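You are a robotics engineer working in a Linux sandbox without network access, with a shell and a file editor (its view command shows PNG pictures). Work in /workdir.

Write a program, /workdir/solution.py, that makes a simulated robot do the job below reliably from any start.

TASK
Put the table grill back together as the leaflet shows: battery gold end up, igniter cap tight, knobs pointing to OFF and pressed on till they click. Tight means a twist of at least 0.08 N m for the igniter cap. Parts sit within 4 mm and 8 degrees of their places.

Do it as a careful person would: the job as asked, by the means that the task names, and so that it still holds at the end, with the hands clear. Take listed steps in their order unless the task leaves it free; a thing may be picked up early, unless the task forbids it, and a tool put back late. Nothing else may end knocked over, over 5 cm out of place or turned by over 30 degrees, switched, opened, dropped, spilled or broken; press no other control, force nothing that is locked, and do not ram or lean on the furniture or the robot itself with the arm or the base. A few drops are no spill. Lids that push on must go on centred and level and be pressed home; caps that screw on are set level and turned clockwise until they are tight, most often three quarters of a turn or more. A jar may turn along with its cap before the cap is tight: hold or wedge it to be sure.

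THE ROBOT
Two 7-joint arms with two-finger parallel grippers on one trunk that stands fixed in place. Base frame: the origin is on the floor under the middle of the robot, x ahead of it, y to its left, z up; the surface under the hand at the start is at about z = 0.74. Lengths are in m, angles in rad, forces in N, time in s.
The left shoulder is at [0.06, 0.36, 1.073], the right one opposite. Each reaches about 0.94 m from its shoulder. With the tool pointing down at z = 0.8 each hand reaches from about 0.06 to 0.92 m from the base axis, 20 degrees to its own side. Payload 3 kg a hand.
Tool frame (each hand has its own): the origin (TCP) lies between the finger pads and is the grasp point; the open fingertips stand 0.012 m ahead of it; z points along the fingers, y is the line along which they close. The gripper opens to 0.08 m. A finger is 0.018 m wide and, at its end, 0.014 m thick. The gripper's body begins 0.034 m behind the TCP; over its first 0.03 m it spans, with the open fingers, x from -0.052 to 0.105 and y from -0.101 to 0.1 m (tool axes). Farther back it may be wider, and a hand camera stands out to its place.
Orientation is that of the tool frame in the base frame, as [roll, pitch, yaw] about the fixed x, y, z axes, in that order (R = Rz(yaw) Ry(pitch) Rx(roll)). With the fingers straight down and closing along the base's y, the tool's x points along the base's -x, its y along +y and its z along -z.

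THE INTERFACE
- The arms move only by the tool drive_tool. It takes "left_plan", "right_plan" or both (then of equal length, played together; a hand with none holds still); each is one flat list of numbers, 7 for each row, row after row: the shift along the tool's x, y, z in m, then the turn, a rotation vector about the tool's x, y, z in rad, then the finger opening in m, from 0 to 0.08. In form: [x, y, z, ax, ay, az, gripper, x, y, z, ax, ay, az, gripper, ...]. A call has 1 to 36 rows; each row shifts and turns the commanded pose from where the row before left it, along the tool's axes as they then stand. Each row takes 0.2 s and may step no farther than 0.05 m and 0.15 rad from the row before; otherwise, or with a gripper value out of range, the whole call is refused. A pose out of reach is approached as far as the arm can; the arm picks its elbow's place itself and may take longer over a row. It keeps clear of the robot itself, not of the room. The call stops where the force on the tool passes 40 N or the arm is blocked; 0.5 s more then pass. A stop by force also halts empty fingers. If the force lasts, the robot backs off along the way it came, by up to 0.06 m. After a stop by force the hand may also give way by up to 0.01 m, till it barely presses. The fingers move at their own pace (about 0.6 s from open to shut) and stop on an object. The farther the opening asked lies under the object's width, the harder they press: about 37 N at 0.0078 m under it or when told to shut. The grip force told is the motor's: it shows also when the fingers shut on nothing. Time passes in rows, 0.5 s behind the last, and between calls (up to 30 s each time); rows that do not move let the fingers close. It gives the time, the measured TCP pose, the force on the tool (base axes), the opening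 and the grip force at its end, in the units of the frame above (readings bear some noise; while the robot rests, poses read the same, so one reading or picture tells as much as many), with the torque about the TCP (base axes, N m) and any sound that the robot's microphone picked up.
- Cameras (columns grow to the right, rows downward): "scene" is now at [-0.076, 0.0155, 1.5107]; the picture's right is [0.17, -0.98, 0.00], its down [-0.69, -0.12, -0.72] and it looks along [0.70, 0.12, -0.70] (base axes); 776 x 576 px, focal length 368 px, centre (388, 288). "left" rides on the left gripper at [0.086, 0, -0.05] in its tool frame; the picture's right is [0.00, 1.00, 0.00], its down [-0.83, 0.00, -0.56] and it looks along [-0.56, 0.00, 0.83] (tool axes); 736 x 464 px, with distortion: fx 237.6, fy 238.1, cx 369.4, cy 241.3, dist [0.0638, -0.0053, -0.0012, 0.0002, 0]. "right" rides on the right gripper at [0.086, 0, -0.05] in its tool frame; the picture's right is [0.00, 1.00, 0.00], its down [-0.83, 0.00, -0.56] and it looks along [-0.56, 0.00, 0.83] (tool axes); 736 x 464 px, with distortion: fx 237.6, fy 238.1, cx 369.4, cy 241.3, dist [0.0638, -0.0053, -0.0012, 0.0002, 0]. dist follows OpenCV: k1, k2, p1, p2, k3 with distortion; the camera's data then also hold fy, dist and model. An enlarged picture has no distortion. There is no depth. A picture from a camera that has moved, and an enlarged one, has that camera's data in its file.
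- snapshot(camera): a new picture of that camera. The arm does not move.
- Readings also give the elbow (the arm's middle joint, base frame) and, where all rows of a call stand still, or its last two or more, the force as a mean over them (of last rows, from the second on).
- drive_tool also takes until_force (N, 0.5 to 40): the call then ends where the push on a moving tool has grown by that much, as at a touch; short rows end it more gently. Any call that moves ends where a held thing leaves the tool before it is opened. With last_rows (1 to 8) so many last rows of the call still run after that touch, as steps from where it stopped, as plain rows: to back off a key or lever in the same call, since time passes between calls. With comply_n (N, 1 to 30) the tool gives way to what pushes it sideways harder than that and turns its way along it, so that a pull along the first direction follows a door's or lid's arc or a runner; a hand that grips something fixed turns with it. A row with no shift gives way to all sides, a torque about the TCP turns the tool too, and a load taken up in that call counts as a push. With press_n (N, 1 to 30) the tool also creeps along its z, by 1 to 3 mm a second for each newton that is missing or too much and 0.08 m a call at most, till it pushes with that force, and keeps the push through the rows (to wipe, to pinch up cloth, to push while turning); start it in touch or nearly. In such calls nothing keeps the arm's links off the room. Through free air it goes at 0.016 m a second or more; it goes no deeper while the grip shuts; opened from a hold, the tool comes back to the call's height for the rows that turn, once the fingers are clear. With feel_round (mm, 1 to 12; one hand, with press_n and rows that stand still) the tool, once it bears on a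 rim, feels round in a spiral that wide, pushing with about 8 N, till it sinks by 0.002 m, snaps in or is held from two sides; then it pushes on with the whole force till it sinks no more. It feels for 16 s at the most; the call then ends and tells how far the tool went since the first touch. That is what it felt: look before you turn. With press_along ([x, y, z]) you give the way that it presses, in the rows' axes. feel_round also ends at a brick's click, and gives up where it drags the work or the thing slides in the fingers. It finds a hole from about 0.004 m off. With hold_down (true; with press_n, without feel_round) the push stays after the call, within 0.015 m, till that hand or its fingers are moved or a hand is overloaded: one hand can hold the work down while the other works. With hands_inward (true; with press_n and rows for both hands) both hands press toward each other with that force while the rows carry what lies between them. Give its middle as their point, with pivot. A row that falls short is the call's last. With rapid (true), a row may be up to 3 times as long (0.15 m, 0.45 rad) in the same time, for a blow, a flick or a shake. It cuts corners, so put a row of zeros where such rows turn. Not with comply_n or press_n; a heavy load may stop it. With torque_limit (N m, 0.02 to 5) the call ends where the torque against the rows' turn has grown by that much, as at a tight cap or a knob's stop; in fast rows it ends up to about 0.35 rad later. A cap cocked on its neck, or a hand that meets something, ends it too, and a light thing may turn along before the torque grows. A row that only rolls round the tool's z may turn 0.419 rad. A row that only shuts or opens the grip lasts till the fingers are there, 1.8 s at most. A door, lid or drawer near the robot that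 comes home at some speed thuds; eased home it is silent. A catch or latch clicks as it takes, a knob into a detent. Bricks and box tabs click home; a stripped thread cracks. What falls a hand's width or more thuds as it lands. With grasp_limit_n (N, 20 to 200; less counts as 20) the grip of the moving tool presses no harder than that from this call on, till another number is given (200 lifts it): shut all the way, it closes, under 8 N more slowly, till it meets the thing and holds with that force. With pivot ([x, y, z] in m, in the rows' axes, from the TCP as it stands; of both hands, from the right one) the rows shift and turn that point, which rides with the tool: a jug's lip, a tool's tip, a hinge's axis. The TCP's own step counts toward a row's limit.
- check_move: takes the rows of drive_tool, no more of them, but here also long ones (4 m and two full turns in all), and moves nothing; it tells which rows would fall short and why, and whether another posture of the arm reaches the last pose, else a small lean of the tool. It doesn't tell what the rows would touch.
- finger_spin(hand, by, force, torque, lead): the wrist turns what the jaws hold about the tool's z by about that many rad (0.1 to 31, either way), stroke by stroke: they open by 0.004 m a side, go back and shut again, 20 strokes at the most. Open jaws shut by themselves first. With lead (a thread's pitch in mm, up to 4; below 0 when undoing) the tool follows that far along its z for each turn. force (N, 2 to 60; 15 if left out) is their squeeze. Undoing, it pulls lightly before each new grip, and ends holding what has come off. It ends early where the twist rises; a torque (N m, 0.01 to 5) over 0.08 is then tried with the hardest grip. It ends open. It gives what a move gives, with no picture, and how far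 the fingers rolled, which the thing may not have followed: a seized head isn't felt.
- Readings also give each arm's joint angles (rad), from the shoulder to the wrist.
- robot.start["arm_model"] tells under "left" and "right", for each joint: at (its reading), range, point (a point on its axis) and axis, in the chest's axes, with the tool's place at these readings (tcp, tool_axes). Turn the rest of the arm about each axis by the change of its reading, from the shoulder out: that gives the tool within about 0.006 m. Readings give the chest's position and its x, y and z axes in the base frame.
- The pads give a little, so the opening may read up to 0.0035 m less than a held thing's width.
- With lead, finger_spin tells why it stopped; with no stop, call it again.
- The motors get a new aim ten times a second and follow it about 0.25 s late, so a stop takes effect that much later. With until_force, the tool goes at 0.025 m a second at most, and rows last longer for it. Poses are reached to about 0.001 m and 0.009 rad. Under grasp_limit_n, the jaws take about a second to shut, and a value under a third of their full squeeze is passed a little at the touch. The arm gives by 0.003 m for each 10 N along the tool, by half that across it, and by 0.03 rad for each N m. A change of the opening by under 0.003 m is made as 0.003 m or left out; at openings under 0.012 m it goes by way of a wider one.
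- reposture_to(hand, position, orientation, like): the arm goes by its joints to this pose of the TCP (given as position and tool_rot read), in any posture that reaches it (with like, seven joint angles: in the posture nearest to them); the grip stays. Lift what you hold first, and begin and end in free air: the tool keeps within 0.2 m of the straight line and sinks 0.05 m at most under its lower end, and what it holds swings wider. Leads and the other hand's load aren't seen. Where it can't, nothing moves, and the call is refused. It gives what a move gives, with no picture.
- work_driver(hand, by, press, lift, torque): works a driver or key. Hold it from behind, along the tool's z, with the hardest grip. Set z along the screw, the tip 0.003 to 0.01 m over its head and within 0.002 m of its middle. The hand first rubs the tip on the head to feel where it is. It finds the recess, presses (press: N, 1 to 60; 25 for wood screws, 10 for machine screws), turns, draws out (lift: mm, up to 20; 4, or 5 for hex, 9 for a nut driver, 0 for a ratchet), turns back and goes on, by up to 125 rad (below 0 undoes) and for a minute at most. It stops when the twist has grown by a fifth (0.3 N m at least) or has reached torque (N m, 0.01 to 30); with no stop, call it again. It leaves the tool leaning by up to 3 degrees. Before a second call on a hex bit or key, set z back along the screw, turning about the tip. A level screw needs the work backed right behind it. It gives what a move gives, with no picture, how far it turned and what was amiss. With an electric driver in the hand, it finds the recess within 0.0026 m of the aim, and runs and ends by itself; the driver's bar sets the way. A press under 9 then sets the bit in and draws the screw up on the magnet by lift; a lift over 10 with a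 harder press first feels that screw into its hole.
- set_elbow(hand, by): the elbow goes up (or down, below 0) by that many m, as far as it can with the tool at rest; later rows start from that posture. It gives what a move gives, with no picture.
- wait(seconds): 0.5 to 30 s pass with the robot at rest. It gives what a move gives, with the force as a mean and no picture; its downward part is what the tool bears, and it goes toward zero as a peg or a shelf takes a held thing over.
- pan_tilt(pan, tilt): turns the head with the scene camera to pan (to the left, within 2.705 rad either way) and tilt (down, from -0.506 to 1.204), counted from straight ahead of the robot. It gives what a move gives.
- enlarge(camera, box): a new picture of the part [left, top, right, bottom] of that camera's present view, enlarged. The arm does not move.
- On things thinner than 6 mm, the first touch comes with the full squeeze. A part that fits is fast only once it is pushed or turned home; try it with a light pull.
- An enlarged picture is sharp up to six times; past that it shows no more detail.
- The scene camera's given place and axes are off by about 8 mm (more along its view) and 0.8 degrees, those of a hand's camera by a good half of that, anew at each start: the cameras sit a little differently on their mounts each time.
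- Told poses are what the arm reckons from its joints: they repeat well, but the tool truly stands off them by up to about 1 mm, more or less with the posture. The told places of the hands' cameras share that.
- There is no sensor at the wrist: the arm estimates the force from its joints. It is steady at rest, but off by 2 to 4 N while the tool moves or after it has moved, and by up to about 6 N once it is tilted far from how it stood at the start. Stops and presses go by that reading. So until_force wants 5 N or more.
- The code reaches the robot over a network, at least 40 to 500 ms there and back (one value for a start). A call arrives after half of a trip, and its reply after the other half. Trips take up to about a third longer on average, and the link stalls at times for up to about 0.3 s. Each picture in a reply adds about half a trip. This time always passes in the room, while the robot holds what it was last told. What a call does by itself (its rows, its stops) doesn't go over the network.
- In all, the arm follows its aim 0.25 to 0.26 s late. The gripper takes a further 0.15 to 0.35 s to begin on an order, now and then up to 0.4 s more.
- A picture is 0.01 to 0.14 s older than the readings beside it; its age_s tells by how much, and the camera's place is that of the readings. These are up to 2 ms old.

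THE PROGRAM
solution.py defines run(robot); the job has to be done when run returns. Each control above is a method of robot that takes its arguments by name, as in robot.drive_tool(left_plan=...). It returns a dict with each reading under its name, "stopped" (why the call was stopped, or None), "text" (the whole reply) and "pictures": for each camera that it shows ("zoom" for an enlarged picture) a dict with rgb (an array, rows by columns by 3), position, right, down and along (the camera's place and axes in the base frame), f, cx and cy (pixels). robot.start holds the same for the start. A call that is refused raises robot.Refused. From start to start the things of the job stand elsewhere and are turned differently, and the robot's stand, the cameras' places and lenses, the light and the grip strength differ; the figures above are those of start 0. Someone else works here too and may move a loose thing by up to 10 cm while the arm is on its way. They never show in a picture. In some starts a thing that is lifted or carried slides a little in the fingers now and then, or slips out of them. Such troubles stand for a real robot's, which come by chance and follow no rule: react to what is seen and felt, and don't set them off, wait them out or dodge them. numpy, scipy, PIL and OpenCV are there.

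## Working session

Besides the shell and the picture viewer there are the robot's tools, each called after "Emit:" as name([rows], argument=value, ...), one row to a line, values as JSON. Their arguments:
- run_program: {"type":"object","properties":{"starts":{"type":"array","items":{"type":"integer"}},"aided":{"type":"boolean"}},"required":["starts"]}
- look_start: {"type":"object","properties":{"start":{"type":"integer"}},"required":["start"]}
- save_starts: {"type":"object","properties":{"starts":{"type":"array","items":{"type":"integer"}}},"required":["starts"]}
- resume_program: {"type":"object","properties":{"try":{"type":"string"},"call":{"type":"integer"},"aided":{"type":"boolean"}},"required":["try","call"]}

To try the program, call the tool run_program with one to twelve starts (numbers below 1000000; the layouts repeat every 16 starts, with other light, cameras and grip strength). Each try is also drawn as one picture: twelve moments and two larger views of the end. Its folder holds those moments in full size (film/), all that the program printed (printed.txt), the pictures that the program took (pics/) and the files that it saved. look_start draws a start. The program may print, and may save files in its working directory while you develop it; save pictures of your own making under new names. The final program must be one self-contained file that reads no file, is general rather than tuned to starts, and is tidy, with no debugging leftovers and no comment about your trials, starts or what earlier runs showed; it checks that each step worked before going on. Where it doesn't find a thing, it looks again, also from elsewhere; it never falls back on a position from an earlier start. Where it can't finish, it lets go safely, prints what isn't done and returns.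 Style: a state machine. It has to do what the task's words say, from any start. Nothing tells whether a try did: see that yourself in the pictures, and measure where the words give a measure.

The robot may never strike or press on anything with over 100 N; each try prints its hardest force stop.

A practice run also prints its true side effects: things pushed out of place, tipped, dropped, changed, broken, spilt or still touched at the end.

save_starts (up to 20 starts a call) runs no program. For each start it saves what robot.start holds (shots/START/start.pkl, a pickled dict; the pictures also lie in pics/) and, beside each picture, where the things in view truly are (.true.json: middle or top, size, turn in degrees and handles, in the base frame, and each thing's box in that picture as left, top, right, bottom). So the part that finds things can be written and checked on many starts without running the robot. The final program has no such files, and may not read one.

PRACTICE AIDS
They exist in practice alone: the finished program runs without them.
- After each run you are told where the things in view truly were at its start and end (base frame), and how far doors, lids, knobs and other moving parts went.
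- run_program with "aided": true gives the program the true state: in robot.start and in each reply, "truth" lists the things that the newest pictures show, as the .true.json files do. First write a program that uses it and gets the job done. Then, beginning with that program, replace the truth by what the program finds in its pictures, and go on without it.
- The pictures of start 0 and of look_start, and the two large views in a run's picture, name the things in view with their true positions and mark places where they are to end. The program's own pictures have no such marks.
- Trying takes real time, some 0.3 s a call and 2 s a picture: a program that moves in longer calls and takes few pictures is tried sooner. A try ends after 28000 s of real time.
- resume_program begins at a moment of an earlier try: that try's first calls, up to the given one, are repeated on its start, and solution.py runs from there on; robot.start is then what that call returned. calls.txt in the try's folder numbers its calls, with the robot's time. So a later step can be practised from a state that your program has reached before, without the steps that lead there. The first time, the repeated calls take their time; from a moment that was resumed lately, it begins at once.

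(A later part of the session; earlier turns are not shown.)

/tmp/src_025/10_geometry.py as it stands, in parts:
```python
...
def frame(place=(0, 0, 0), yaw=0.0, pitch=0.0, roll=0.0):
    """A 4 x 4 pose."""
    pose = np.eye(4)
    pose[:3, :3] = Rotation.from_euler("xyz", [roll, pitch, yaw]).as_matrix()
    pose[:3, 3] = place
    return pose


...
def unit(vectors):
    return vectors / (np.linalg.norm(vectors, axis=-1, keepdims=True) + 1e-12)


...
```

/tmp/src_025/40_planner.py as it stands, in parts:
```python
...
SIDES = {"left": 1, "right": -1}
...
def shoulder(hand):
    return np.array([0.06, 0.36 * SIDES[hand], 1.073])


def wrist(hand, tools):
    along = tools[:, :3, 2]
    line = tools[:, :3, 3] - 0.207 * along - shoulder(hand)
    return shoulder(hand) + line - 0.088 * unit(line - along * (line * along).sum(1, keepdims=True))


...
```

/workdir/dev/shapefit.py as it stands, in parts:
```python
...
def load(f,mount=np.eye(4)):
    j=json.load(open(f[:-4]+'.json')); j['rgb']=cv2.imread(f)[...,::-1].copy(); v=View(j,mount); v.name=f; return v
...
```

```bash
cd /workdir && cat src/25_kinds.py; cat dev/rl.py dev/build.py dev/hooks.py dev/x_chaos.py
```

```text
# ---------------------------------------------------------------- how the parts are held and where they go

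FINGERS_DOWN = np.diag([-1.0, 1.0, -1.0])
TIP = 12.4 * MM


def tool_pose(place, heading=0.0, roll=0.0, lean=0.0):
    """Fingers down and closing along y; then leant about that line (tips forward), rolled and turned."""
    pose = frame(place)
    pose[:3, :3] = Rotation.from_euler("ZXY", [heading, roll, -lean]).as_matrix() @ FINGERS_DOWN
    return pose


@dataclass(eq=False)
class Grip:
    pose: np.ndarray  # of the tool, in the part's axes
    width: float
    opening: float
    cost: float


@dataclass(eq=False)
class Kind:
    """A sort of thing, lying a certain way up."""
    name: str
    shape: Shape
    colour: int  # by which it is spotted
    turns: int = 1  # it is the same again after this share of a full turn
    grips: list = field(default_factory=list)
    tops: list = field(default_factory=list)  # spots (mm) by which fingertips can slide it along
    entry: float = 0.0  # this far over its seat it first meets its guides
    drop: float = 0.0  # it may be let go this far over its seat
    makeshifts: list = field(default_factory=list)  # grips for when none of the proper ones will do
    then: "Kind" = None  # if the part has tumbled: how it lies after the next turn toward upright,
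    tipping: np.ndarray = None  # the pose, in the axes of that, in which it is let go,
    rest: np.ndarray = field(default_factory=frame)  # and the part's own axes

    @property
    def part(self):
        return self.then.part if self.then else self

    def likes(self, pose):
        """The poses that are as good as this one."""
        return [pose @ frame(yaw=2 * math.pi * k / self.turns) for k in range(self.turns)]


@dataclass(eq=False)
class Thing:
    kind: Kind
    pose: np.ndarray
    tries: int = 0  # to move it


def corners_of(thing):
    return apply(thing.pose, thing.kind.shape.corners)


def bodies(things):
    return [(thing.kind.shape, thing.pose) for thing in things]


def grips(width, floor, yaws=(0,), offsets=(0,), leans=range(-35, 36, 5), y=0.0, balance=0.0, cost=0.0):
    """Grips across a width (mm) with the fingers' lowest corner at the height floor, offset along the part's x."""
    made = []
    for yaw, offset, lean, gap in itertools.product(yaws, offsets, leans, (6, 3.5)):
        sine = math.sin(lean * DEG)
        tips = frame([offset * MM, y * MM, 0], yaw * DEG) @ tool_pose(
            [8 * sine * MM, 0, (floor + 9 * abs(sine)) * MM], lean=lean * DEG)
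        made.append(Grip(tips @ frame([0, 0, -TIP]), width * MM, max(width + 2 * gap, 13) * MM,
                         cost + (lean / 30) ** 2 + ((offset - balance) / 45) ** 2 + 0.4 * (gap < 6)))
    return made


def rolled(upright, height, angle):
    """The same grips, also rolled both ways round a tube that lies along x at that height (mm)."""
    axis = frame([0, 0, height * MM])
    return [Grip(axis @ frame(roll=roll) @ inv(axis) @ grip.pose, grip.width, grip.opening, grip.cost + abs(roll))
            for grip in upright for roll in (0, angle * DEG, -angle * DEG)]


def tumbled(then, up, short, turns, proper, makeshifts=()):
    """The kind of a part that lies with its direction up on top.

    A turn that raises the side +x makes it lie as then; it falls the last degrees (short) by itself.
    """
    up, next_up = unit(np.array(up, float)), then.rest[2, :3]
    across, rest = unit(np.cross(up, next_up)), np.eye(4)
    rest[:3, :3] = np.cross(across, up), across, up
    corners = apply(rest, then.part.shape.corners)
    rest[:3, 3] = -corners.min(0) - np.ptp(corners, axis=0) * [0.5, 0.5, 0]
    shape, tipping = then.part.shape.moved(rest), then.rest @ inv(rest) @ frame(pitch=short * DEG)
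    tipping[2, 3] -= apply(tipping, shape.corners)[:, 2].min()
    tops = [(0, 0, shape.high[2] / MM)] if shape.high[2] < 0.05 else []
    return Kind(then.name, shape, then.colour, turns, proper, tops, 0, 4 * MM, makeshifts, then, tipping, rest)


def turning_grips(width, floor, *offsets, y=0.0):
    return grips(width, floor, (0, 180), offsets, range(-55, 56, 5), y, offsets[0])


GRILL = Kind("grill", GRILL_SHAPE, STEEL, makeshifts=grips(22, 62, offsets=(PANEL_X,), balance=PANEL_X))
LEAFLET = Kind("leaflet", LEAFLET_SHAPE, STEEL)
HOLDER = Kind("battery holder", HOLDER_SHAPE, WOOD, 4)
CUP = Kind("grease cup", CUP_SHAPE, STEEL, 2, grips(35.8, 8, offsets=range(-30, 31, 10)), [(0, 0, 1)],
           4 * MM, 12 * MM, rolled(grips(41, 12, offsets=(-38, -30, 30, 38)), 15, 12))
BURNER = Kind("burner", BURNER_SHAPE, GOLD, 1,
              rolled(grips(17.9, 6.5, (0, 180), range(-42, 29, 14), balance=-10), 11, 8), [(-10, 0, 20)],
              23 * MM, 19 * MM, grips(19.4, 6, (0, 180), (-66,)))
TRAY = Kind("tray", TRAY_SHAPE, BLUE, 2, grips(49.8, 2, offsets=range(-60, 61, 15)),
            [(k * POCKET, 0, 4) for k in (-1.5, -0.5, 0.5, 1.5)], 8 * MM, 6 * MM)
BRIQUETTE = Kind("briquette", BRIQUETTE_SHAPE, BEIGE, 2,
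                 grips(40.9, 7, offsets=(-8, 0, 8)) + grips(33.1, 7, (90,), cost=0.5), [(0, 0, 23.5)],
                 8 * MM, 4.5 * MM,
                 [grip for yaw in range(0, 180, 10)
                  for grip in grips(np.abs(frame(yaw=yaw * DEG)[0, :2]) @ (40.9, 33.1), 7, (yaw,), cost=0.5)])
GRATE = Kind("grate", GRATE_SHAPE, STEEL, 1, grips(5.2, 17, (0, 180), range(-24, 25, 12), y=-48.6),
             [(0, 14, 7.1), (55, 14, 7.1), (-55, 14, 7.1)], 10 * MM, 2 * MM)
BATTERY = Kind("battery", BATTERY_SHAPE, GREEN, 24, grips(14, 37), [], 39 * MM, 15 * MM)
CAP = Kind("igniter cap", CAP_SHAPE, BLACK, 24, grips(30.9, 13), [], 11 * MM)
KNOB = Kind("knob", KNOB_SHAPE, BLACK, 1, grips(11, 13, (0, 180)), [(0, 0, 27.2)], 10 * MM, 0,
            grips(34, 2.5, range(0, 360, 15), cost=0.5))
RAKE_GRIPS = [grip for grip in grips(5.2, 17, (0, 180), (-24, 24), range(-50, 51, 5), y=-48.6)
              if grip.pose[0, 2] * np.sign(grip.pose[0, 3]) < -0.2]
BURNER_ON_END = tumbled(BURNER, (1, 0, 0), 0, 1, turning_grips(17.9, 116, 5))
BRIQUETTE_ON_SIDE = tumbled(BRIQUETTE, (1, 0, 0), 15, 1, turning_grips(40.9, 11, 5), grips(23.5, 10, (90, 270)))
CAP_ON_SIDE = tumbled(CAP, (1, 0, 0), 10, 1, turning_grips(30.9, 4, 3), grips(32, 4, (90, 270)))
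TUMBLED = [
    BURNER_ON_END, BRIQUETTE_ON_SIDE, CAP_ON_SIDE,
    *(tumbled(BURNER_ON_END, up, 0, 1, turning_grips(17.9, 2, 25, 45, y=-0.8 * up[1]),
              grips(17.9, 3, (0, 180), (-40, -10), y=-0.8 * up[1])) for up in ((0, 1, 0), (0, -1, 0), (0, 0, -1))),
    tumbled(BRIQUETTE, (0, 1, 0), 15, 1, turning_grips(33.1, 14, 5), grips(23.5, 14, (90, 270))),
    tumbled(BRIQUETTE_ON_SIDE, (0, 0, -1), 5, 2, turning_grips(40.9, 5, 7), grips(33.1, 7, (90,))),
    tumbled(CAP_ON_SIDE, (0, 0, -1), 10, 24, turning_grips(30.9, 10, 1)),
    tumbled(BATTERY, (1, 0, 0), 0, 1, turning_grips(14, 1.5, 14),
            grips(14, 3, (0, 180), range(-24, 25, 12)) + grips(50.7, 2, (90, 270))),
    *(tumbled(KNOB, (0, side * 0.785, -0.62), 43, 1, turning_grips(34, 7, 2), grips(34, 7, (90, 270)))
      for side in (1, -1))]


@dataclass(eq=False)
class Seat:
    kind: Kind
    pose: np.ndarray  # in the axes of the grill, or of the part on the seat that it lies in
    within: "Seat" = None
    thing: Thing = None


def leaflet_seats():
    """Every part's place, in the order of the leaflet's steps."""
    def seat(kind, x, y, z, yaw=0.0, within=None):
        return Seat(kind, frame(np.array([x, y, z]) * MM, yaw), within)

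    trays = [seat(TRAY, BAY_X, y, 54.8) for y in (BAY_Y, -BAY_Y)]
    return [seat(CUP, BAY_X, 0, 28), seat(BURNER, BAY_X, BAY_Y, 31), seat(BURNER, BAY_X, -BAY_Y, 31), *trays,
            *[seat(BRIQUETTE, (k - 1.5) * POCKET, 0, 4, within=tray) for tray in trays for k in range(4)],
            seat(GRATE, BAY_X, BAY_Y, 87.8, math.pi), seat(GRATE, BAY_X, -BAY_Y, 87.8),
            seat(BATTERY, PANEL_X, 0, 33.5), seat(CAP, PANEL_X, 0, 60),
            seat(KNOB, PANEL_X, STEM_Y, 61.5), seat(KNOB, PANEL_X, -STEM_Y, 61.5)]
exec(open('/workdir/dev/lib.py').read())
KINDS={NAME(k):k for k in ALL}
def SH(n): return KINDS[n].shape if n in KINDS else hand_shape(n)
class Run:
    def __init__(s,name):
        s.d=glob.glob(f'/workdir/runs/{name}')[0]; s.name=s.d.split('/')[-1]; x=pickle.load(open(s.d+'/dev.pkl','rb')); s.fits=x['fits']; s.states=x['states']; s.pics=sorted(glob.glob(s.d+'/pics/*zoom.png'),key=lambda f:int(f.split('/')[-1].split('_')[0]))
    def view(s,n,mount=np.eye(4)): return load(s.pics[n-1],mount)
    def case(s,i):
        f=s.fits[i]; vs=[]
        for n,m,bl in f.get('views') or [(f['pic'],f['mount'],[])]:
            vs.append(s.view(n,m)); vs[-1].blockers=[(SH(a),b) for a,b in bl]
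        return vs,SH(f['shape']),f,[(SH(a),b) for a,b in f['blockers']]
    def refit(s,i,**k):
        v,sh,f,bl=s.case(i); f={**f,**k}; return fit(v,sh,f['guess'],f['spans'],f['slack'],bl,f['pivot'])
    def draw(s,i,pose=None,crop=True):
        v,sh,f,bl=s.case(i); return overlay(v[-1],sh,f['pose'] if pose is None else pose,bl,crop=crop,gain=1.2)
def load_state(R,i):
    s=R.states[i]; return [Thing(KINDS[k],p) for k,p in s['things']],s['outline']
def gs(g):
    h, r, l = Rotation.from_matrix(g.pose[:3, :3] @ FINGERS_DOWN).as_euler("ZXY", degrees=True); return f"h{h:.0f} l{-l:.0f} x{g.pose[0,3]*1e3:.0f} o{g.opening*1e3:.0f} c{g.cost:.1f}"
def show(m):
    if not m: return str(m)
    def d(st):
        T = st.pose @ m.grip.pose; h, r, l = Rotation.from_matrix(T[:3, :3] @ FINGERS_DOWN).as_euler("ZXY", degrees=True); return f"({T[0,3]:.3f},{T[1,3]:.3f} h{h:.0f} c{st.cost:.1f})"
    return f"{NAME(m.thing.kind)} {m.hand[0]} {gs(m.grip)} {d(m.pick)}->{d(m.place)} {'SEAT' if m.place.seat else 'RAKE' if m.place.raked else 'TURN' if m.place.turned else 'RELAY'}"
"""build.py [final] | [resume RUN CALL] [-p N] [-x extra.py]"""
import sys,glob,pickle,re
a=sys.argv[1:]
s=''.join(open(f).read() for f in sorted(glob.glob('/workdir/src/*.py')))
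if 'final' in a:
    s=''.join(l for l in s.splitlines(True) if not l.rstrip().endswith('#DEV'))
    s=re.sub(r'\n{4,}','\n\n\n',s); s=re.sub(r'\n+(# -{20})',r'\n\n\n\1',s).rstrip()+'\n'
else:
    s+=open('/workdir/dev/hooks.py').read()
    if 'resume' in a:
        i=a.index('resume'); st=[x for x in pickle.load(open(glob.glob(f'/workdir/runs/{a[i+1]}*/dev.pkl')[0],'rb'))['states'] if x['call']==int(a[i+2])][0]
        s+=f'RESUME = {pickle.dumps(st)!r}\n'
    if '-p' in a: s+=f'PATIENCE = {a[a.index("-p")+1]}\n'
    if '-x' in a: s+=open(a[a.index('-x')+1]).read()
compile(s,'solution.py','exec'); open('/workdir/solution.py','w').write(s); print(len(s.splitlines()),'lines')


# ---- DEV hooks
import pickle, time, os, traceback, copy
np.set_printoptions(precision=1, suppress=True, linewidth=220)
_L = open("log.txt", "w"); _FITS = []; _CALLS = []; _TRUTH = {}; _STATES = []; _N = dict(pic=0, call=0)
def note(*a): print(*a, file=_L, flush=True)
_SH = {id(k.shape): NAME(k) for k in ALL} | {id(TABLE_SHAPE): "table"}
_K = {NAME(k): k for k in ALL}
def _sn(shape): return _SH.get(id(shape)) or round(2e3 * abs(shape.solids[1].corners[:, 1]).min())
_fit = fit
def fit(views, shape, pose, spans, slack=np.zeros(6), blockers=(), pivot=None):
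    p, s = _fit(views, shape, pose, spans, slack, blockers, pivot)
    if traceback.extract_stack(limit=2)[0].name != "refined":
        pv = frame(apply(pose, shape.middle)) if pivot is None else pivot
        t = twist_of(inv(pv) @ p @ inv(pose) @ pv)
        note(f"   fit{len(_FITS)} pic{'+'.join(str(v.number) for v in views)} {_sn(shape)} s={s:.2f} mm", t[:3] * 1e3, "deg", t[3:] / DEG)
        _FITS.append(dict(pic=views[-1].number, views=[(v.number, inv(v.told) @ v.pose, [(_sn(a), b) for a, b in v.blockers]) for v in views], shape=_sn(shape), guess=pose, spans=spans, slack=slack, pivot=pivot, blockers=[(_sn(a), b) for a, b in blockers], pose=p, support=s))
    return p, s
_look = Camera.look
def _look2(self, *a, **k):
    v = _look(self, *a, **k); _N["pic"] += 1; v.number = _N["pic"]; return v
Camera.look = _look2
_call = Link.call
_T0 = time.time()
def _call2(self, control, **k):
    if time.process_time() > 1200 or _N["call"] > 1500 or time.time() - _T0 > 6000: raise RuntimeError(f"watchdog {time.process_time():.0f} {time.time() - _T0:.0f}")
    r = _call(self, control, **k); _N["call"] += 1
    if "left_position" in r: _CALLS.append((_N["call"], control, {a: b for a, b in r.items() if a not in ("pictures", "truth", "text")}))
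    if control == "enlarge" and "truth" in r: _TRUTH[_N["pic"] + 1] = r["truth"]
    if control not in ("enlarge",):
        h = k.get("hand") or ("left" if "left_plan" in k else "right")
        extra = [l for l in r["text"].split("\n") if not l.startswith(("left_", "right_", "time", "chest", "head", "truth"))]
        extra = [l for l in extra if l.strip()]
        opts = {a: b for a, b in k.items() if not a.endswith("plan") and a not in ("press_along", "position", "orientation", "like")}
        if control != "wait": note(f"  c{_N['call']} t{r['time']:.0f} {h[0]} {len(k.get(h + '_plan', [])) // 7 or control} {opts or ''} z={(r[h + '_position'][2] - .74) * 1e3:.1f} w={r[h + '_gripper_width'] * 1e3:.1f} F", np.array(r[h + "_force"]), f"e{r[h + '_elbow'][2]:.2f} j3={r[h + '_joint angles'][2]:.1f}", r["stopped"] or "", " | ".join(extra)[:400])
        elif "heard" in r["text"]: note("  wait", extra)
    return r
Link.call = _call2
_move = Hand.move
def _move2(self, *poses, **k):
    ok = _move(self, *poses, **k); e = (self.pose - poses[-1])[:3, 3] * 1e3; a = Rotation.from_matrix(self.pose[:3, :3] @ poses[-1][:3, :3].T).as_rotvec() * 1e3
    note("     err", e, a.round()); return ok
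Hand.move = _move2
def _show(m):
    def d(st):
        T = st.pose @ m.grip.pose; h, r, l = Rotation.from_matrix(T[:3, :3] @ FINGERS_DOWN).as_euler("ZXY", degrees=True); return f"({T[0,3]:.3f},{T[1,3]:.3f} h{h:.0f} c{st.cost:.1f})"
    h, r, l = Rotation.from_matrix(m.grip.pose[:3, :3] @ FINGERS_DOWN).as_euler("ZXY", degrees=True)
    return f"{NAME(m.thing.kind)} {m.hand[0]} w{m.grip.width*1e3:.0f} l{-l:.0f} r{r:.0f} x{m.grip.pose[0,3]*1e3:.0f} {d(m.pick)}->{d(m.place)} up{m.place.rise*1e3:.0f} {'' if m.place.seat else 'RAKE' if m.place.raked else 'TURN' if m.place.turned else 'RELAY'}"
def _snap(job):
    b = job.bench
    return dict(call=_N["call"], pic=_N["pic"], things=[(NAME(t.kind), t.pose) for t in b.things], seats=[b.things.index(s.thing) if s.thing else None for s in b.seats], outline=b.outline,
                mounts={c.name: c.mount for c in [job.scene] + [h.camera for h in job.hands.values()]}, openings={n: h.opening for n, h in job.hands.items()})
def _wrap(name):
    f = getattr(Assembly, name)
    @functools.wraps(f)
    def g(self):
        t0 = time.process_time(); m0 = self.move; note(f"{name.upper()} after call {_N['call']}")
        if name == "choose": _STATES.append(_snap(self))
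        try: return f(self)
        except Trouble as t: note("  TROUBLE", t); raise
        finally:
            if name == "choose" and self.move is not m0: note("  MOVE", _show(self.move), f"cpu {time.process_time() - t0:.0f}")
            if name in ("check_seat", "review"): note("  HOME", LOG, "drift", self.hand.drift * 1e3); LOG.clear()
            if name in ("survey", "search"): note("  missing", [k.name for k in self.bench.missing()], [l for l in LOG if not isinstance(l, str) and l[2] > 0.8], f"cpu {time.process_time() - t0:.0f}"); LOG.clear()
    setattr(Assembly, name, g)
for _n, _f in list(vars(Assembly).items()):
    if callable(_f) and _f.__code__.co_argcount == 1 and _n not in ("run", "bumped", "park", "chart_table") and not _n.startswith("_"): _wrap(_n)
RESUME = None
PATIENCE = AFTER = None
def run(robot):
    if RESUME:
        st = dict(robot.wait(seconds=0.5)); st["pictures"] = {c: robot.snapshot(camera=c)["pictures"][c] for c in ("scene", "left", "right")}; robot.start = st
    job = Assembly(robot)
    job.scene_log = LOG
    if PATIENCE: job.patience = PATIENCE
    if RESUME:
        s = pickle.loads(RESUME); b = job.bench; b.things = [Thing(_K[n], p) for n, p in s["things"]]; b.grill = b.things[0]; b.outline = s["outline"]; job.uncalibrated = []; _N["call"] = s["call"]
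        for seat, i in zip(b.seats, s["seats"]): seat.thing = None if i is None else b.things[i]
        job.scene.mount = s["mounts"]["scene"]
        for n, h in job.hands.items(): h.camera.mount, h.opening = s["mounts"][n], s["openings"][n]
        job.find_grill = job.choose
    try:
        job.run()
        g = job.bench.grill.pose
        job.scene.look(corners_of(job.bench.grill), 0.02); job.scene.look(apply(g, [[-0.086, 0.09, 0.07], [-0.086, -0.09, 0.07], [-0.2, 0, 0]]), 0.01)
        if AFTER: AFTER(job)
    except Exception as e: traceback.print_exc(file=_L); _L.flush(); raise SystemExit(f"crash: {e!r}")
    finally:
        _STATES.append(_snap(job)); pickle.dump(dict(truth=_TRUTH, fits=_FITS, calls=_CALLS, states=_STATES), open("dev.pkl", "wb"))

import random
P_DROP = {"grease cup": .4, "burner": .45, "tray": .4, "briquette": .15, "grate": .35, "battery": .6, "igniter cap": .6, "knob": .45}
_grasp = Assembly.grasp; _C = dict(row=None, rnd=None, seen=[])
def _g(self):
    _C["rnd"] = rnd = _C["rnd"] or random.Random(int(self.bench.grill.pose[0, 3] * 1e7)); k = self.thing.kind
    _C["row"] = None
    if not k.then and _C["seen"].count(k.name) < 1 + (k is BRIQUETTE) and rnd.random() < P_DROP[k.name]:
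        _C["row"] = rnd.choice([2, 3, 4, 4, 5, 6, 7, 9, 12]); _C["seen"].append(k.name); note("  CHAOS planned", k.name, _C["row"])
    return _grasp(self)
_g.__name__ = "grasp"; Assembly.grasp = _g
_drive = Hand.drive
def _d(self, rows, **o):
    if _C["row"] is None or not self.holds or o: return _drive(self, rows, **o)
    n = _C["row"]
    if n > len(rows): _C["row"] -= len(rows); return _drive(self, rows, **o)
    _C["row"] = None; w = max(self.width + 0.008, 0.013)
    _drive(self, rows[:n - 1] + [r[:6] + [w] for r in rows[n - 1:n + 1]]); note("  CHAOS dropped"); _drive(self, [[0] * 6 + [w]] * 2); _drive(self, [[0] * 7]); return False
Hand.drive = _d
PATIENCE = 32
```

```bash
cd /workdir && sed -n 335,420p runs/025_start5035/log.txt | cut -c1-260
```

```text
GRASP after call 177
  c178 t398 l 11 {'until_force': 8} z=36.3 w=29.9 F [0.5 1.8 1.9] e1.15 j3=0.3  left joints allow a turn about the tool's z of: [4.014, -2.094]
     err [-0.4 -0.2  0.1] [ 7.  1. -2.]
  c179 t401 l 11 {'until_force': 8} z=15.6 w=29.9 F [ 1.3 -0.1  1.2] e1.13 j3=0.3  left joints allow a turn about the tool's z of: [4.014, -2.094]
     err [ 0.1 -0.7 -0.6] [-3.  0. -2.]
  c180 t402 l 1 {'grasp_limit_n': 200} z=15.7 w=17.2 F [1.5 0.2 1.4] e1.14 j3=0.3  left joints allow a turn about the tool's z of: [4.014, -2.094]
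  c181 t404 l 5  z=55.9 w=17.2 F [ 1.2  0.4 -0.5] e1.16 j3=0.3  left joints allow a turn about the tool's z of: [4.014, -2.094]
     err [0.3 0.9 0.2] [ 0. -1.  0.]
CARRY after call 181
  c182 t410 l 23  z=131.0 w=17.2 F [ 1.7 -1.6  0.3] e1.17 j3=1.1  left joints allow a turn about the tool's z of: [3.142, -4.538]
     err [ 0.1 -0.   0.6] [-4.  0.  2.]
   fit83 pic62 burner +y s=0.94 mm [ 1.4  0.2 -1. ] deg [-0.2  0.   0.3]
LAY_DOWN after call 184
  c185 t412 l 3 {'until_force': 8} z=125.7 w=17.2 F [ 1.3 -0.2  0.1] e1.17 j3=1.1  left joints allow a turn about the tool's z of: [3.142, -4.538]
     err [-0.8 -0.1 -0.2] [ 0. -5.  2.]
  c186 t415 l 10 {'until_force': 8} z=107.2 w=17.2 F [ 0.3 -1.1  2.7] e1.16 j3=1.1  left joints allow a turn about the tool's z of: [3.142, -4.538]
     err [ 0.7 -0.3  0.8] [0. 3. 1.]
  c187 t416 l 1  z=107.2 w=30.2 F [ 0.2 -1.   1.1] e1.16 j3=1.1  left joints allow a turn about the tool's z of: [3.142, -4.538]
  c188 t418 l 5  z=171.6 w=30.2 F [0.6 0.3 0. ] e1.20 j3=1.2  left joints allow a turn about the tool's z of: [3.316, -4.363]
     err [-0.6  0.6 -0.6] [1. 2. 1.]
CHECK_SPOT after call 188
   fit84 pic63 burner +x s=0.86 mm [-0.3 -0.2  0.3] deg [0.  0.  0.1]
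CHOOSE after call 190
  MOVE burner +x l w18 l40 r0 x8 (0.653,0.385 h45 c0.1)->(0.703,0.459 h-75 c0.2) up0 TURN cpu 1
APPROACH after call 190
  c191 t423 l set_elbow {'hand': 'left', 'by': 0.1425826564011093} z=172.0 w=30.2 F [ 0.9 -0.2  0.1] e1.33 j3=0.8  
  c192 t428 l 18  z=194.9 w=30.2 F [-0.2  0.8  1.4] e1.28 j3=-0.7  left joints allow a turn about the tool's z of: [2.094, -3.84]
     err [-0.3  0.  -0.9] [-2. -2.  2.]
   fit85 pic64 burner +x s=0.90 mm [-0.   0.1  0.6] deg [ 0.  0. -0.]
   fit86 pic64 burner +y s=0.70 mm [-1.   0.2 -0.4] deg [ 0.   0.  -0.3]
   fit87 pic64 tray s=0.69 mm [ 1.1  0.7 -0.3] deg [0.  0.  0.1]
   fit88 pic64 tray s=0.94 mm [-0.2  0.3 -0.5] deg [0. 0. 0.]
GRASP after call 194
  c195 t432 l 10 {'until_force': 8} z=151.9 w=30.2 F [-0.2  0.8 -0.7] e1.26 j3=-0.6  left joints allow a turn about the tool's z of: [2.443, -3.84]
     err [0.3 0.5 0.5] [-1. -3.  2.]
  c196 t435 l 11 {'until_force': 8} z=131.5 w=30.2 F [0.1 0.3 0.3] e1.25 j3=-0.5  left joints allow a turn about the tool's z of: [2.618, -3.84]
     err [-0.3  0.9  0.1] [-2.  6.  2.]
  c197 t436 l 1 {'grasp_limit_n': 200} z=131.5 w=17.4 F [-1.7  0.2  1.3] e1.25 j3=-0.5  left joints allow a turn about the tool's z of: [2.618, -3.84]
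  c198 t438 l 4  z=171.6 w=17.4 F [-0.1  0.  -0.4] e1.28 j3=-0.5  left joints allow a turn about the tool's z of: [2.269, -3.84]
     err [0.1 0.  0.1] [-1.  1.  0.]
CARRY after call 198
  c199 t440 l 33  z=167.7 w=17.4 F [-1.3  0.5 -1.2] e1.29 j3=-0.0  left hand out of reach, approached as far as the arm can: row 8 (row 8: joint 5, 6 at its end (1 is at the shoulder); short by 0.004 m and 0.105 rad) | left joints allow a turn about the tool's
     err [-41.8 -60.2 124.6] [ -632. -1291.  1440.]
  TROUBLE the burner has not arrived
RECOVER after call 199
  c201 t443 l 5  z=178.3 w=17.4 F [ 0.6  0.7 -0.9] e1.29 j3=-0.0  left hand out of reach, approached as far as the arm can: row 2 (row 2: joint 5, 6 at its end (1 is at the shoulder); short by 0.013 m and 0.017 rad) | left joints allow a turn about the tool's 
     err [ -0.9  -0.1 -49.4] [  0. -10.  -9.]
CARRY after call 201
  c202 t446 l 15  z=163.9 w=17.4 F [-0.4 -0.4  0.9] e1.21 j3=0.8  left hand out of reach, approached as far as the arm can: row 11 (row 11: joint 6, 7 at its end (1 is at the shoulder); short by 0.004 m and 0.035 rad) | left joints allow a turn about the tool'
     err [-24.8   9.1   7.5] [ 36.  39. 250.]
  TROUBLE the burner has not arrived
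RECOVER after call 202
  c204 t449 l 4  z=178.9 w=17.4 F [ 0.9  0.4 -0.3] e1.22 j3=0.8  left hand out of reach, approached as far as the arm can: row 2 (row 2: joint 6, 7 at its end (1 is at the shoulder); short by 0.016 m and 0.017 rad) | left joints allow a turn about the tool's z
     err [ -2.2  -0.6 -45.3] [ 1. -9.  9.]
CARRY after call 204
  c205 t452 l 10  z=156.4 w=17.4 F [0.  0.2 0.1] e1.20 j3=1.3  left joints allow a turn about the tool's z of: [0.0, -6.109]
     err [0.2 0.2 0. ] [ 2.  0. -4.]
   fit89 pic65 burner +x s=0.93 mm [-0.  -0.1  0.3] deg [ 0.   0.1 -0.5]
LAY_DOWN after call 207
  c208 t455 l 2 {'until_force': 8} z=151.6 w=17.4 F [ 0.5 -0.5 -0.8] e1.20 j3=1.3  left joints allow a turn about the tool's z of: [0.0, -6.109]
     err [ 0.3 -0.1  0.4] [-3.  4.  3.]
  c209 t457 l 10 {'until_force': 8} z=131.9 w=17.4 F [-1.  -1.1  1.9] e1.19 j3=1.3  left joints allow a turn about the tool's z of: [0.175, -6.109]
     err [0.7 0.6 0.2] [-3. -2. -4.]
  c210 t458 l 1  z=131.8 w=30.4 F [-0.9 -0.8  0.9] e1.19 j3=1.3  left joints allow a turn about the tool's z of: [0.175, -6.109]
  c211 t460 l 5  z=188.8 w=30.4 F [ 0.2  1.6 -0.2] e1.23 j3=1.3  left hand out of reach, approached as far as the arm can: row 5 (row 5: joint 6, 7 at its end (1 is at the shoulder); short by 0.008 m and 0.017 rad) | left joints allow a turn about the tool's z
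     err [-1.4 -2.6 -8. ] [12. -7. 12.]
CHECK_SPOT after call 211
   fit90 pic66 burner +x s=0.91 mm [0.8 0.4 0.5] deg [0. 0. 0.]
CHOOSE after call 213
SURVEY after call 213
  c214 t463 l set_elbow {'hand': 'left', 'by': 0.0825355381437411} z=188.6 w=30.4 F [ 1.3  1.3 -0.6] e1.23 j3=1.3  left hand out of reach, approached as far as the arm can: row 1
  c215 t464 l 13  z=196.0 w=30.4 F [0.3 0.4 1. ] e1.24 j3=1.3  left hand out of reach, approached as far as the arm can: row 3 (row 3: joint 6, 7 at its end (1 is at the shoulder); short by 0.03 m and 0.07 rad) | left joints allow a turn about the tool's z of:
     err [ 103.6 -261.5 -184.1] [-156. -679. -492.]
   fit91 pic67 grill s=0.84 mm [-0.  -0.1  0.1] deg [ 0.  0. -0.]
   fit92 pic68 table s=0.87 mm [-19.1   7.9  15.7] deg [-0.   0.  -0.4]
  missing [] [('grate', 0.14, 1.18, 0.88, [0.892, 0.296, 0.74, 0])] cpu 10
SEARCH after call 221
  missing [] [] cpu 0
CHOOSE after call 221
  MOVE burner +x l w18 l40 r0 x8 (0.608,0.535 h-30 c0.0)->(0.676,0.459 h-105 c0.2) up0 TURN cpu 1
APPROACH after call 221
  c222 t477 l set_elbow {'hand': 'left', 'by': 0.07701088395717295} z=196.0 w=30.4 F [ 0.6  0.2 -0.4] e1.24 j3=1.3  left hand out of reach, approached as far as the arm can: row 1
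  c223 t479 l 13  z=201.3 w=30.4 F [-0.6 -0.2  0.5] e1.24 j3=1.3  left hand out of reach, approached as far as the arm can: row 3 (row 3: joint 6, 7 at its end (1 is at the shoulder); short by 0.027 m and 0.07 rad) | left joints allow a turn about the tool's z
     err [  98.7 -252.9 -178.7] [-136. -660. -470.]
  c224 t481 l 5  z=195.3 w=25.2 F [0.5 0.8 1.3] e1.23 j3=1.3  left joints allow a turn about the tool's z of: [0.0, -5.934]
     err [-0.1 -2.  -1. ] [  8. -10.  20.]
```

```bash
cd /workdir && python3 -c "
import pickle,glob,numpy as np
f=sorted(glob.glob('shots/*/start.pkl'))[0]
s=pickle.load(open(f,'rb'))
print(f)
import pprint
pprint.pprint(s['arm_model'],width=200)
"; ls dev; cat dev/lib.py
```

```text
shots/0/start.pkl
{'left': {'at': [0.04887, -0.14294, 0.06109, 2.22844, 0.0103, 1.05558, 0.1042],
          'axis': [[0.0, 0.0, -1.0], [0.0488, 0.9988, 0.0], [0.1423, -0.007, -0.9898], [0.1091, 0.994, 0.0087], [-0.8656, 0.0907, 0.4925], [0.1041, 0.9946, -0.0003], [-0.0002, 0.0003, 1.0]],
          'point': [[0.06, 0.36, 0.0], [0.06, 0.36, 0.0], [0.015, 0.3622, 0.3128], [0.0962, 0.3532, 0.3245], [0.4689, 0.3133, 0.2072], [0.4689, 0.3133, 0.2072], [0.5564, 0.3041, 0.1002]],
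          'range': [[-2.86234, 2.86234], [-1.72788, 1.72788], [-2.86234, 2.86234], [0.10472, 3.03687], [-2.86234, 2.86234], [-0.57596, 3.12414], [-3.64774, 2.07694]],
          'slides': [False, False, False, False, False, False, False],
          'tcp': [0.5565, 0.3041, 0.0002],
          'tool_axes': [[-1.0, 0.0, -0.0002], [0.0, 1.0, -0.0003], [0.0002, -0.0003, -1.0]]},
 'right': {'at': [0.2906, 0.19111, 0.07121, 1.87675, -0.01536, 1.07425, 0.36792],
           'axis': [[0.0, 0.0, 1.0], [-0.2866, 0.9581, 0.0], [0.1821, 0.0545, 0.9818], [-0.3528, 0.9356, 0.0135], [0.8204, 0.3162, -0.4765], [-0.3596, 0.9331, 0.0], [-0.0001, 0.0, -1.0]],
           'point': [[0.06, -0.36, 0.0], [0.06, -0.36, 0.0], [0.1175, -0.3428, 0.3102], [0.1933, -0.314, 0.2946], [0.5454, -0.1796, 0.1842], [0.5454, -0.1796, 0.1842], [0.6275, -0.148, 0.0772]],
           'range': [[-2.86234, 2.86234], [-1.72788, 1.72788], [-2.86234, 2.86234], [0.10472, 3.03687], [-2.86234, 2.86234], [-0.57596, 3.12414], [-3.64774, 2.07694]],
           'slides': [False, False, False, False, False, False, False],
           'tcp': [0.6275, -0.148, -0.0228],
           'tool_axes': [[-1.0, 0.0, 0.0001], [0.0, 1.0, 0.0], [-0.0001, 0.0, -1.0]]}}
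build.py
e1.py
e2.py
e3.py
e4.py
e5.py
e6.py
ed.py
end.py
explib.py
grill.json
he0.npy
hl.npy
hooks.py
hr.npy
lg.py
lib.py
m_grill.py
m_knob.py
m_new.py
m_pad.py
m_parts.py
m_right.py
meas.py
mont.py
rl.py
sf.py
shapefit.py
t3.py
t_cal.py
t_col.py
t_cup.py
t_err.py
t_find.py
t_geo.py
t_hard.py
t_no.py
t_plan.py
t_post.py
t_re.py
t_stat.py
t_sur.py
t_truth.py
t_tum.py
x_chaos.py
x_roll.py
x_stop.py
import os; os.environ['OMP_NUM_THREADS']='1'
exec(open('/workdir/dev/shapefit.py').read())
for f in sorted(glob.glob('/workdir/src/*.py')): exec(compile(open(f).read(),f,'exec'))
import time
NAMES={'table grill':GRILL,'grease cup':CUP,'burner tube':BURNER,'briquette tray':TRAY,'cooking grate':GRATE,'ceramic briquette':BRIQUETTE}
def truths(T): return [Thing(NAMES[t['name']],frame(t['centre'][:2]+[.74],(t['yaw']+90)*DEG)) for t in T if t['name'] in NAMES]
```

```bash
cd /workdir && python3 -c "
import pickle,numpy as np
np.set_printoptions(precision=2,suppress=True)
x=pickle.load(open('runs/025_start5035/dev.pkl','rb'))
for n,c,r in x['calls']:
    if 140<=n<=226: print(n,c[:6],np.array(r['left_joint angles']),np.array(r['left_position']),np.array(r['left_tool_rot']))
"; grep -n "MOVE" runs/025_start5035/log.txt | head -20
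```

```text
140 wait [-0.69  0.49  0.66  1.97 -0.4   0.81 -2.43] [0.67 0.4  0.91] [ 3.13 -0.    0.53]
142 drive_ [-0.96  0.2   0.19  1.69 -0.04  1.26 -0.75] [0.5  0.8  1.12] [ 3.13 -0.   -3.14]
149 drive_ [-0.38  0.76  0.32  1.67 -0.31  0.77  0.28] [0.73 0.43 0.82] [-3.14 -0.01 -2.94]
150 wait [-0.38  0.75  0.32  1.67 -0.31  0.77  0.28] [0.73 0.43 0.82] [-3.14 -0.   -2.94]
152 drive_ [-0.35  0.84  0.28  1.64 -0.33  0.7   0.29] [0.73 0.43 0.77] [-3.14 -0.01 -2.93]
153 drive_ [-0.35  0.88  0.27  1.64 -0.33  0.67  0.3 ] [0.73 0.43 0.75] [-3.14  0.   -2.93]
154 drive_ [-0.34  0.88  0.26  1.64 -0.34  0.67  0.31] [0.73 0.43 0.75] [ 3.14  0.01 -2.93]
155 drive_ [-0.35  0.8   0.28  1.67 -0.31  0.72  0.29] [0.73 0.43 0.79] [ 3.14  0.01 -2.93]
156 drive_ [-0.64  0.98  0.39  1.41 -0.43  0.84 -0.64] [0.74 0.6  0.78] [-3.14  0.01  2.62]
157 wait [-0.64  0.98  0.39  1.41 -0.43  0.84 -0.64] [0.74 0.6  0.78] [-3.14  0.01  2.62]
159 drive_ [-0.64  0.98  0.39  1.42 -0.43  0.81 -0.64] [0.74 0.6  0.77] [3.14 0.01 2.61]
160 drive_ [-0.63  1.02  0.37  1.41 -0.44  0.78 -0.63] [0.74 0.6  0.75] [3.13 0.02 2.62]
161 drive_ [-0.63  1.02  0.37  1.41 -0.44  0.78 -0.63] [0.74 0.6  0.75] [3.14 0.02 2.62]
162 drive_ [-0.65  0.89  0.4   1.46 -0.4   0.85 -0.65] [0.74 0.6  0.82] [3.14 0.02 2.62]
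163 wait [-0.65  0.89  0.4   1.46 -0.4   0.86 -0.65] [0.74 0.6  0.82] [3.13 0.02 2.62]
165 drive_ [-0.49  0.64  0.5   1.9  -0.46  0.72 -0.49] [0.69 0.37 0.84] [3.14 0.   2.37]
166 wait [-0.49  0.64  0.5   1.9  -0.46  0.72 -0.49] [0.69 0.37 0.84] [3.14 0.   2.37]
168 drive_ [-0.46  0.77  0.46  1.86 -0.53  0.64 -0.45] [0.69 0.37 0.77] [-3.14  0.    2.37]
169 drive_ [-0.46  0.78  0.45  1.86 -0.54  0.63 -0.45] [0.69 0.37 0.77] [3.14 0.   2.37]
170 drive_ [-0.46  0.78  0.45  1.86 -0.54  0.63 -0.45] [0.69 0.37 0.77] [3.14 0.   2.37]
171 drive_ [-0.55  0.72  0.44  1.97 -0.54  0.57 -0.52] [0.66 0.42 0.77] [3.14 0.01 2.37]
172 drive_ [-0.61  0.58  0.51  2.01 -0.45  0.66 -0.57] [0.66 0.42 0.83] [3.14 0.   2.37]
173 wait [-0.61  0.58  0.51  2.01 -0.46  0.66 -0.57] [0.66 0.42 0.83] [3.14 0.   2.37]
175 drive_ [-0.29  1.01  0.3   1.16 -0.23  1.63  0.09] [0.69 0.42 0.82] [-3.14 -0.61 -3.07]
176 wait [-0.29  1.    0.3   1.16 -0.23  1.63  0.09] [0.69 0.42 0.82] [-3.14 -0.61 -3.07]
178 drive_ [-0.29  1.09  0.32  1.13 -0.27  1.58  0.11] [0.69 0.42 0.78] [ 3.13 -0.62 -3.06]
179 drive_ [-0.29  1.14  0.31  1.1  -0.27  1.56  0.1 ] [0.69 0.42 0.76] [-3.14 -0.62 -3.07]
180 drive_ [-0.29  1.14  0.31  1.1  -0.27  1.56  0.1 ] [0.69 0.42 0.76] [-3.14 -0.62 -3.07]
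181 drive_ [-0.3   1.06  0.32  1.14 -0.26  1.6   0.1 ] [0.69 0.42 0.8 ] [-3.14 -0.61 -3.07]
182 drive_ [-1.41  1.14  1.12  2.32 -0.48 -0.01 -1.04] [0.65 0.4  0.87] [-3.14  0.96  2.36]
183 wait [-1.41  1.14  1.12  2.32 -0.48 -0.01 -1.04] [0.65 0.4  0.87] [-3.14  0.96  2.36]
185 drive_ [-1.4   1.15  1.1   2.31 -0.48 -0.02 -1.05] [0.65 0.39 0.87] [-3.14  0.96  2.36]
186 drive_ [-1.38  1.18  1.07  2.29 -0.49 -0.03 -1.06] [0.65 0.39 0.85] [-3.13  0.96  2.37]
187 drive_ [-1.38  1.18  1.07  2.29 -0.49 -0.03 -1.06] [0.65 0.39 0.85] [-3.13  0.96  2.37]
188 drive_ [-1.46  1.08  1.2   2.34 -0.46  0.04 -0.99] [0.65 0.39 0.91] [-3.13  0.96  2.37]
189 wait [-1.46  1.08  1.2   2.34 -0.46  0.04 -0.99] [0.65 0.39 0.91] [-3.13  0.96  2.37]
191 set_el [-0.97  0.45  0.84  2.22  1.43  0.47 -2.33] [0.65 0.39 0.91] [-3.13  0.95  2.37]
192 drive_ [ 0.75  0.68 -0.7   1.72  2.78 -0.51 -1.81] [0.65 0.38 0.93] [-3.14  0.7  -2.35]
193 wait [ 0.76  0.68 -0.7   1.72  2.78 -0.51 -1.81] [0.65 0.38 0.94] [-3.14  0.7  -2.35]
195 drive_ [ 0.68  0.72 -0.55  1.76  2.54 -0.46 -1.54] [0.65 0.39 0.89] [-3.14  0.7  -2.35]
196 drive_ [ 0.67  0.77 -0.54  1.75  2.53 -0.44 -1.51] [0.65 0.39 0.87] [ 3.14  0.69 -2.36]
197 drive_ [ 0.68  0.76 -0.54  1.76  2.53 -0.43 -1.51] [0.65 0.39 0.87] [ 3.14  0.69 -2.37]
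198 drive_ [ 0.64  0.67 -0.5   1.76  2.5  -0.5  -1.55] [0.65 0.39 0.91] [ 3.14  0.69 -2.37]
199 drive_ [ 0.04  0.6  -0.02  1.61  2.85 -0.57 -2.5 ] [0.66 0.4  0.91] [-3.14  0.42 -2.74]
200 wait [ 0.05  0.6  -0.02  1.61  2.85 -0.57 -2.5 ] [0.66 0.4  0.91] [-3.14  0.42 -2.74]
201 drive_ [ 0.04  0.57 -0.01  1.62  2.85 -0.57 -2.5 ] [0.66 0.4  0.92] [-3.14  0.43 -2.75]
202 drive_ [-0.59  0.96  0.79  1.28  2.77 -0.57 -3.65] [0.75 0.37 0.9 ] [3.14 0.65 2.6 ]
203 wait [-0.59  0.96  0.79  1.28  2.77 -0.57 -3.65] [0.75 0.37 0.9 ] [3.14 0.65 2.6 ]
204 drive_ [-0.6   0.93  0.8   1.31  2.77 -0.57 -3.63] [0.75 0.37 0.92] [3.13 0.65 2.61]
205 drive_ [-1.41  1.09  1.32  1.83  2.3  -0.57 -3.59] [0.61 0.53 0.9 ] [3.14 0.7  2.61]
206 wait [-1.41  1.09  1.32  1.83  2.3  -0.57 -3.59] [0.61 0.53 0.9 ] [3.14 0.7  2.61]
208 drive_ [-1.41  1.09  1.31  1.83  2.29 -0.56 -3.58] [0.61 0.53 0.89] [3.14 0.7  2.61]
209 drive_ [-1.4   1.12  1.28  1.83  2.26 -0.54 -3.59] [0.61 0.54 0.87] [3.14 0.7  2.6 ]
210 drive_ [-1.4   1.12  1.28  1.83  2.26 -0.54 -3.59] [0.61 0.54 0.87] [3.14 0.7  2.6 ]
211 drive_ [-1.43  1.01  1.33  1.83  2.4  -0.57 -3.63] [0.61 0.53 0.93] [3.12 0.7  2.6 ]
212 wait [-1.43  1.01  1.33  1.83  2.4  -0.57 -3.63] [0.61 0.53 0.93] [3.12 0.7  2.6 ]
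214 set_el [-1.43  1.01  1.33  1.83  2.4  -0.57 -3.63] [0.61 0.53 0.93] [3.12 0.7  2.6 ]
215 drive_ [-1.43  0.97  1.32  1.83  2.44 -0.57 -3.64] [0.6  0.54 0.94] [3.12 0.69 2.62]
222 set_el [-1.44  0.97  1.32  1.83  2.44 -0.57 -3.65] [0.6  0.54 0.94] [3.11 0.69 2.62]
223 drive_ [-1.44  0.94  1.32  1.83  2.44 -0.58 -3.62] [0.6  0.55 0.94] [3.11 0.67 2.64]
224 drive_ [-1.42  0.98  1.33  1.82  2.43 -0.57 -3.63] [0.61 0.53 0.94] [3.13 0.7  2.63]
225 wait [-1.42  0.98  1.33  1.82  2.43 -0.57 -3.63] [0.61 0.53 0.94] [3.13 0.7  2.63]
53:  MOVE grease cup r w36 l-0 r0 x0 (0.769,-0.292 h9 c0.0)->(0.779,-0.269 h30 c0.0) up0 RELAY cpu 1
94:  MOVE grease cup r w36 l5 r0 x-0 (0.768,-0.292 h9 c0.0)->(0.809,-0.290 h60 c0.0) up0 RELAY cpu 1
138:  MOVE grease cup r w36 l-5 r0 x0 (0.766,-0.295 h16 c0.0)->(0.780,-0.269 h30 c0.0) up0 RELAY cpu 1
172:  MOVE grease cup r w36 l15 r0 x-31 (0.752,-0.286 h30 c0.0)->(0.756,0.093 h1 c2.6) up8  cpu 0
212:  MOVE burner l w18 l5 r-8 x-14 (0.666,0.461 h-12 c0.1)->(0.774,0.038 h1 c1.1) up8  cpu 3
257:  MOVE burner l w18 l-0 r-8 x-28 (0.680,0.418 h11 c0.4)->(0.760,0.038 h1 c1.1) up7  cpu 2
281:  MOVE burner +y l w18 l-0 r0 x25 (0.734,0.428 h11 c0.1)->(0.740,0.597 h-30 c0.0) up0 RELAY cpu 3
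310:  MOVE burner +y l w0 l0 r0 x-0 (0.687,0.370 h-44 c0.0)->(0.657,0.422 h-44 c0.3) up0 RELAY cpu 3
329:  MOVE burner +y l w18 l-35 r0 x28 (0.686,0.422 h4 c0.2)->(0.653,0.396 h-45 c2.0) up0 TURN cpu 1
358:  MOVE burner +x l w18 l40 r0 x8 (0.653,0.385 h45 c0.1)->(0.703,0.459 h-75 c0.2) up0 TURN cpu 1
414:  MOVE burner +x l w18 l40 r0 x8 (0.608,0.535 h-30 c0.0)->(0.676,0.459 h-105 c0.2) up0 TURN cpu 1
480:  MOVE burner +x l w18 l45 r0 x8 (0.607,0.536 h-30 c0.0)->(0.703,0.420 h-75 c0.2) up0 TURN cpu 1
549:  MOVE burner +x l w18 l40 r0 x8 (0.607,0.534 h-30 c0.0)->(0.718,0.459 h-75 c0.2) up0 TURN cpu 1
618:  MOVE burner +x l w18 l45 r0 x8 (0.607,0.534 h-30 c0.0)->(0.718,0.440 h-75 c0.2) up0 TURN cpu 1
687:  MOVE burner +x l w18 l50 r0 x8 (0.607,0.535 h-30 c0.0)->(0.731,0.485 h-60 c0.1) up0 TURN cpu 1
756:  MOVE burner +x l w18 l40 r0 x8 (0.607,0.535 h-30 c0.0)->(0.675,0.459 h-105 c0.2) up0 TURN cpu 1
822:  MOVE burner +x l w18 l45 r0 x8 (0.607,0.536 h-30 c0.0)->(0.718,0.440 h-75 c0.2) up0 TURN cpu 1
890:  MOVE burner +x l w18 l40 r0 x8 (0.607,0.535 h-30 c0.0)->(0.676,0.459 h-105 c0.2) up0 TURN cpu 1
957:  MOVE burner +x l w18 l50 r0 x8 (0.620,0.528 h-29 c0.1)->(0.716,0.485 h-60 c0.1) up0 TURN cpu 1
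1020:  MOVE burner +x l w18 l45 r0 x8 (0.607,0.535 h-30 c0.0)->(0.718,0.440 h-75 c0.2) up0 TURN cpu 1
```

```bash
cd /workdir && cat > /tmp/a.py <<'E'
exec(open('/workdir/dev/rl.py').read())
def bend(hand,tools):
    line=wrist(hand,tools)-shoulder(hand); L=np.linalg.norm(line,axis=1)
    slope=np.arcsin(line[:,2]/L)-np.arccos(np.clip((L**2+0.0476)/(0.7856*L),-1,1))-0.212
    ahead=unit(line*[1,1,0]); t=tools[:,:3,2]
    return (t*ahead).sum(1)*np.sin(slope)-t[:,2]*np.cos(slope)
rows=[]
for d in sorted(glob.glob('runs/0[12]*/dev.pkl')):
    try: x=pickle.load(open(d,'rb'))
    except Exception as e: continue
    last={}
    for n,c,r in x['calls']:
        for h in SIDES:
            T=frame(r[h+'_position'],*r[h+'_tool_rot'][::-1]); q=np.array(r[h+'_joint angles'])
            if h in last and np.abs(last[h]-q).max()<0.02: continue
            last[h]=q
            inl=(unit(wrist(h,T[None])-shoulder(h))*T[None,:3,2]).sum(1)[0]
            rows.append((d.split('/')[1],n,h,bend(h,T[None])[0],inl,q,T[:3,3]))
b=np.array([r[3] for r in rows]); q=np.array([r[5] for r in rows]); inl=np.array([r[4] for r in rows])
for lo,hi in zip([-1,-.2,-.1,0,.1,.2,.3,.4,.5,.6],[-.2,-.1,0,.1,.2,.3,.4,.5,.6,1.1]):
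    m=(b>=lo)&(b<hi)&np.array([r[0]!='025_start5035' or r[1]<192 for r in rows])
    if m.any(): print(lo,hi,m.sum(),'q6',np.percentile(q[m,5],[0,50,100]).round(2),'|q5|',np.percentile(abs(q[m,4]),[50,100]).round(2),'|q3|',np.percentile(abs(q[m,2]),[50,100]).round(2),'inl',np.percentile(inl[m],[0,50,100]).round(2), len({r[0] for r,k in zip(rows,m) if k}))
seen=set()
for r in rows:
    if r[3]<0.15 and (r[0],r[1]//12) not in seen and r[0]!='025_start5035': seen.add((r[0],r[1]//12)); print(r[0],r[1],r[2],round(r[3],2),round(r[4],2),r[5].round(2),r[6].round(2))
E
python3 /tmp/a.py; grep -c "out of reach" runs/0[12]*/log.txt | grep -v ":0"
```

```text
runs/014_start24/log.txt:1
runs/014_start28/log.txt:1
runs/015_start34/log.txt:12
runs/015_start36/log.txt:12
runs/015_start37/log.txt:13
runs/015_start39/log.txt:12
runs/017_start37/log.txt:1
runs/025_start5035/log.txt:134Traceback (most recent call last):
  File "/tmp/a.py", line 12, in <module>
    for n,c,r in x['calls']:
                 ~^^^^^^^^^
KeyError: 'calls'
```

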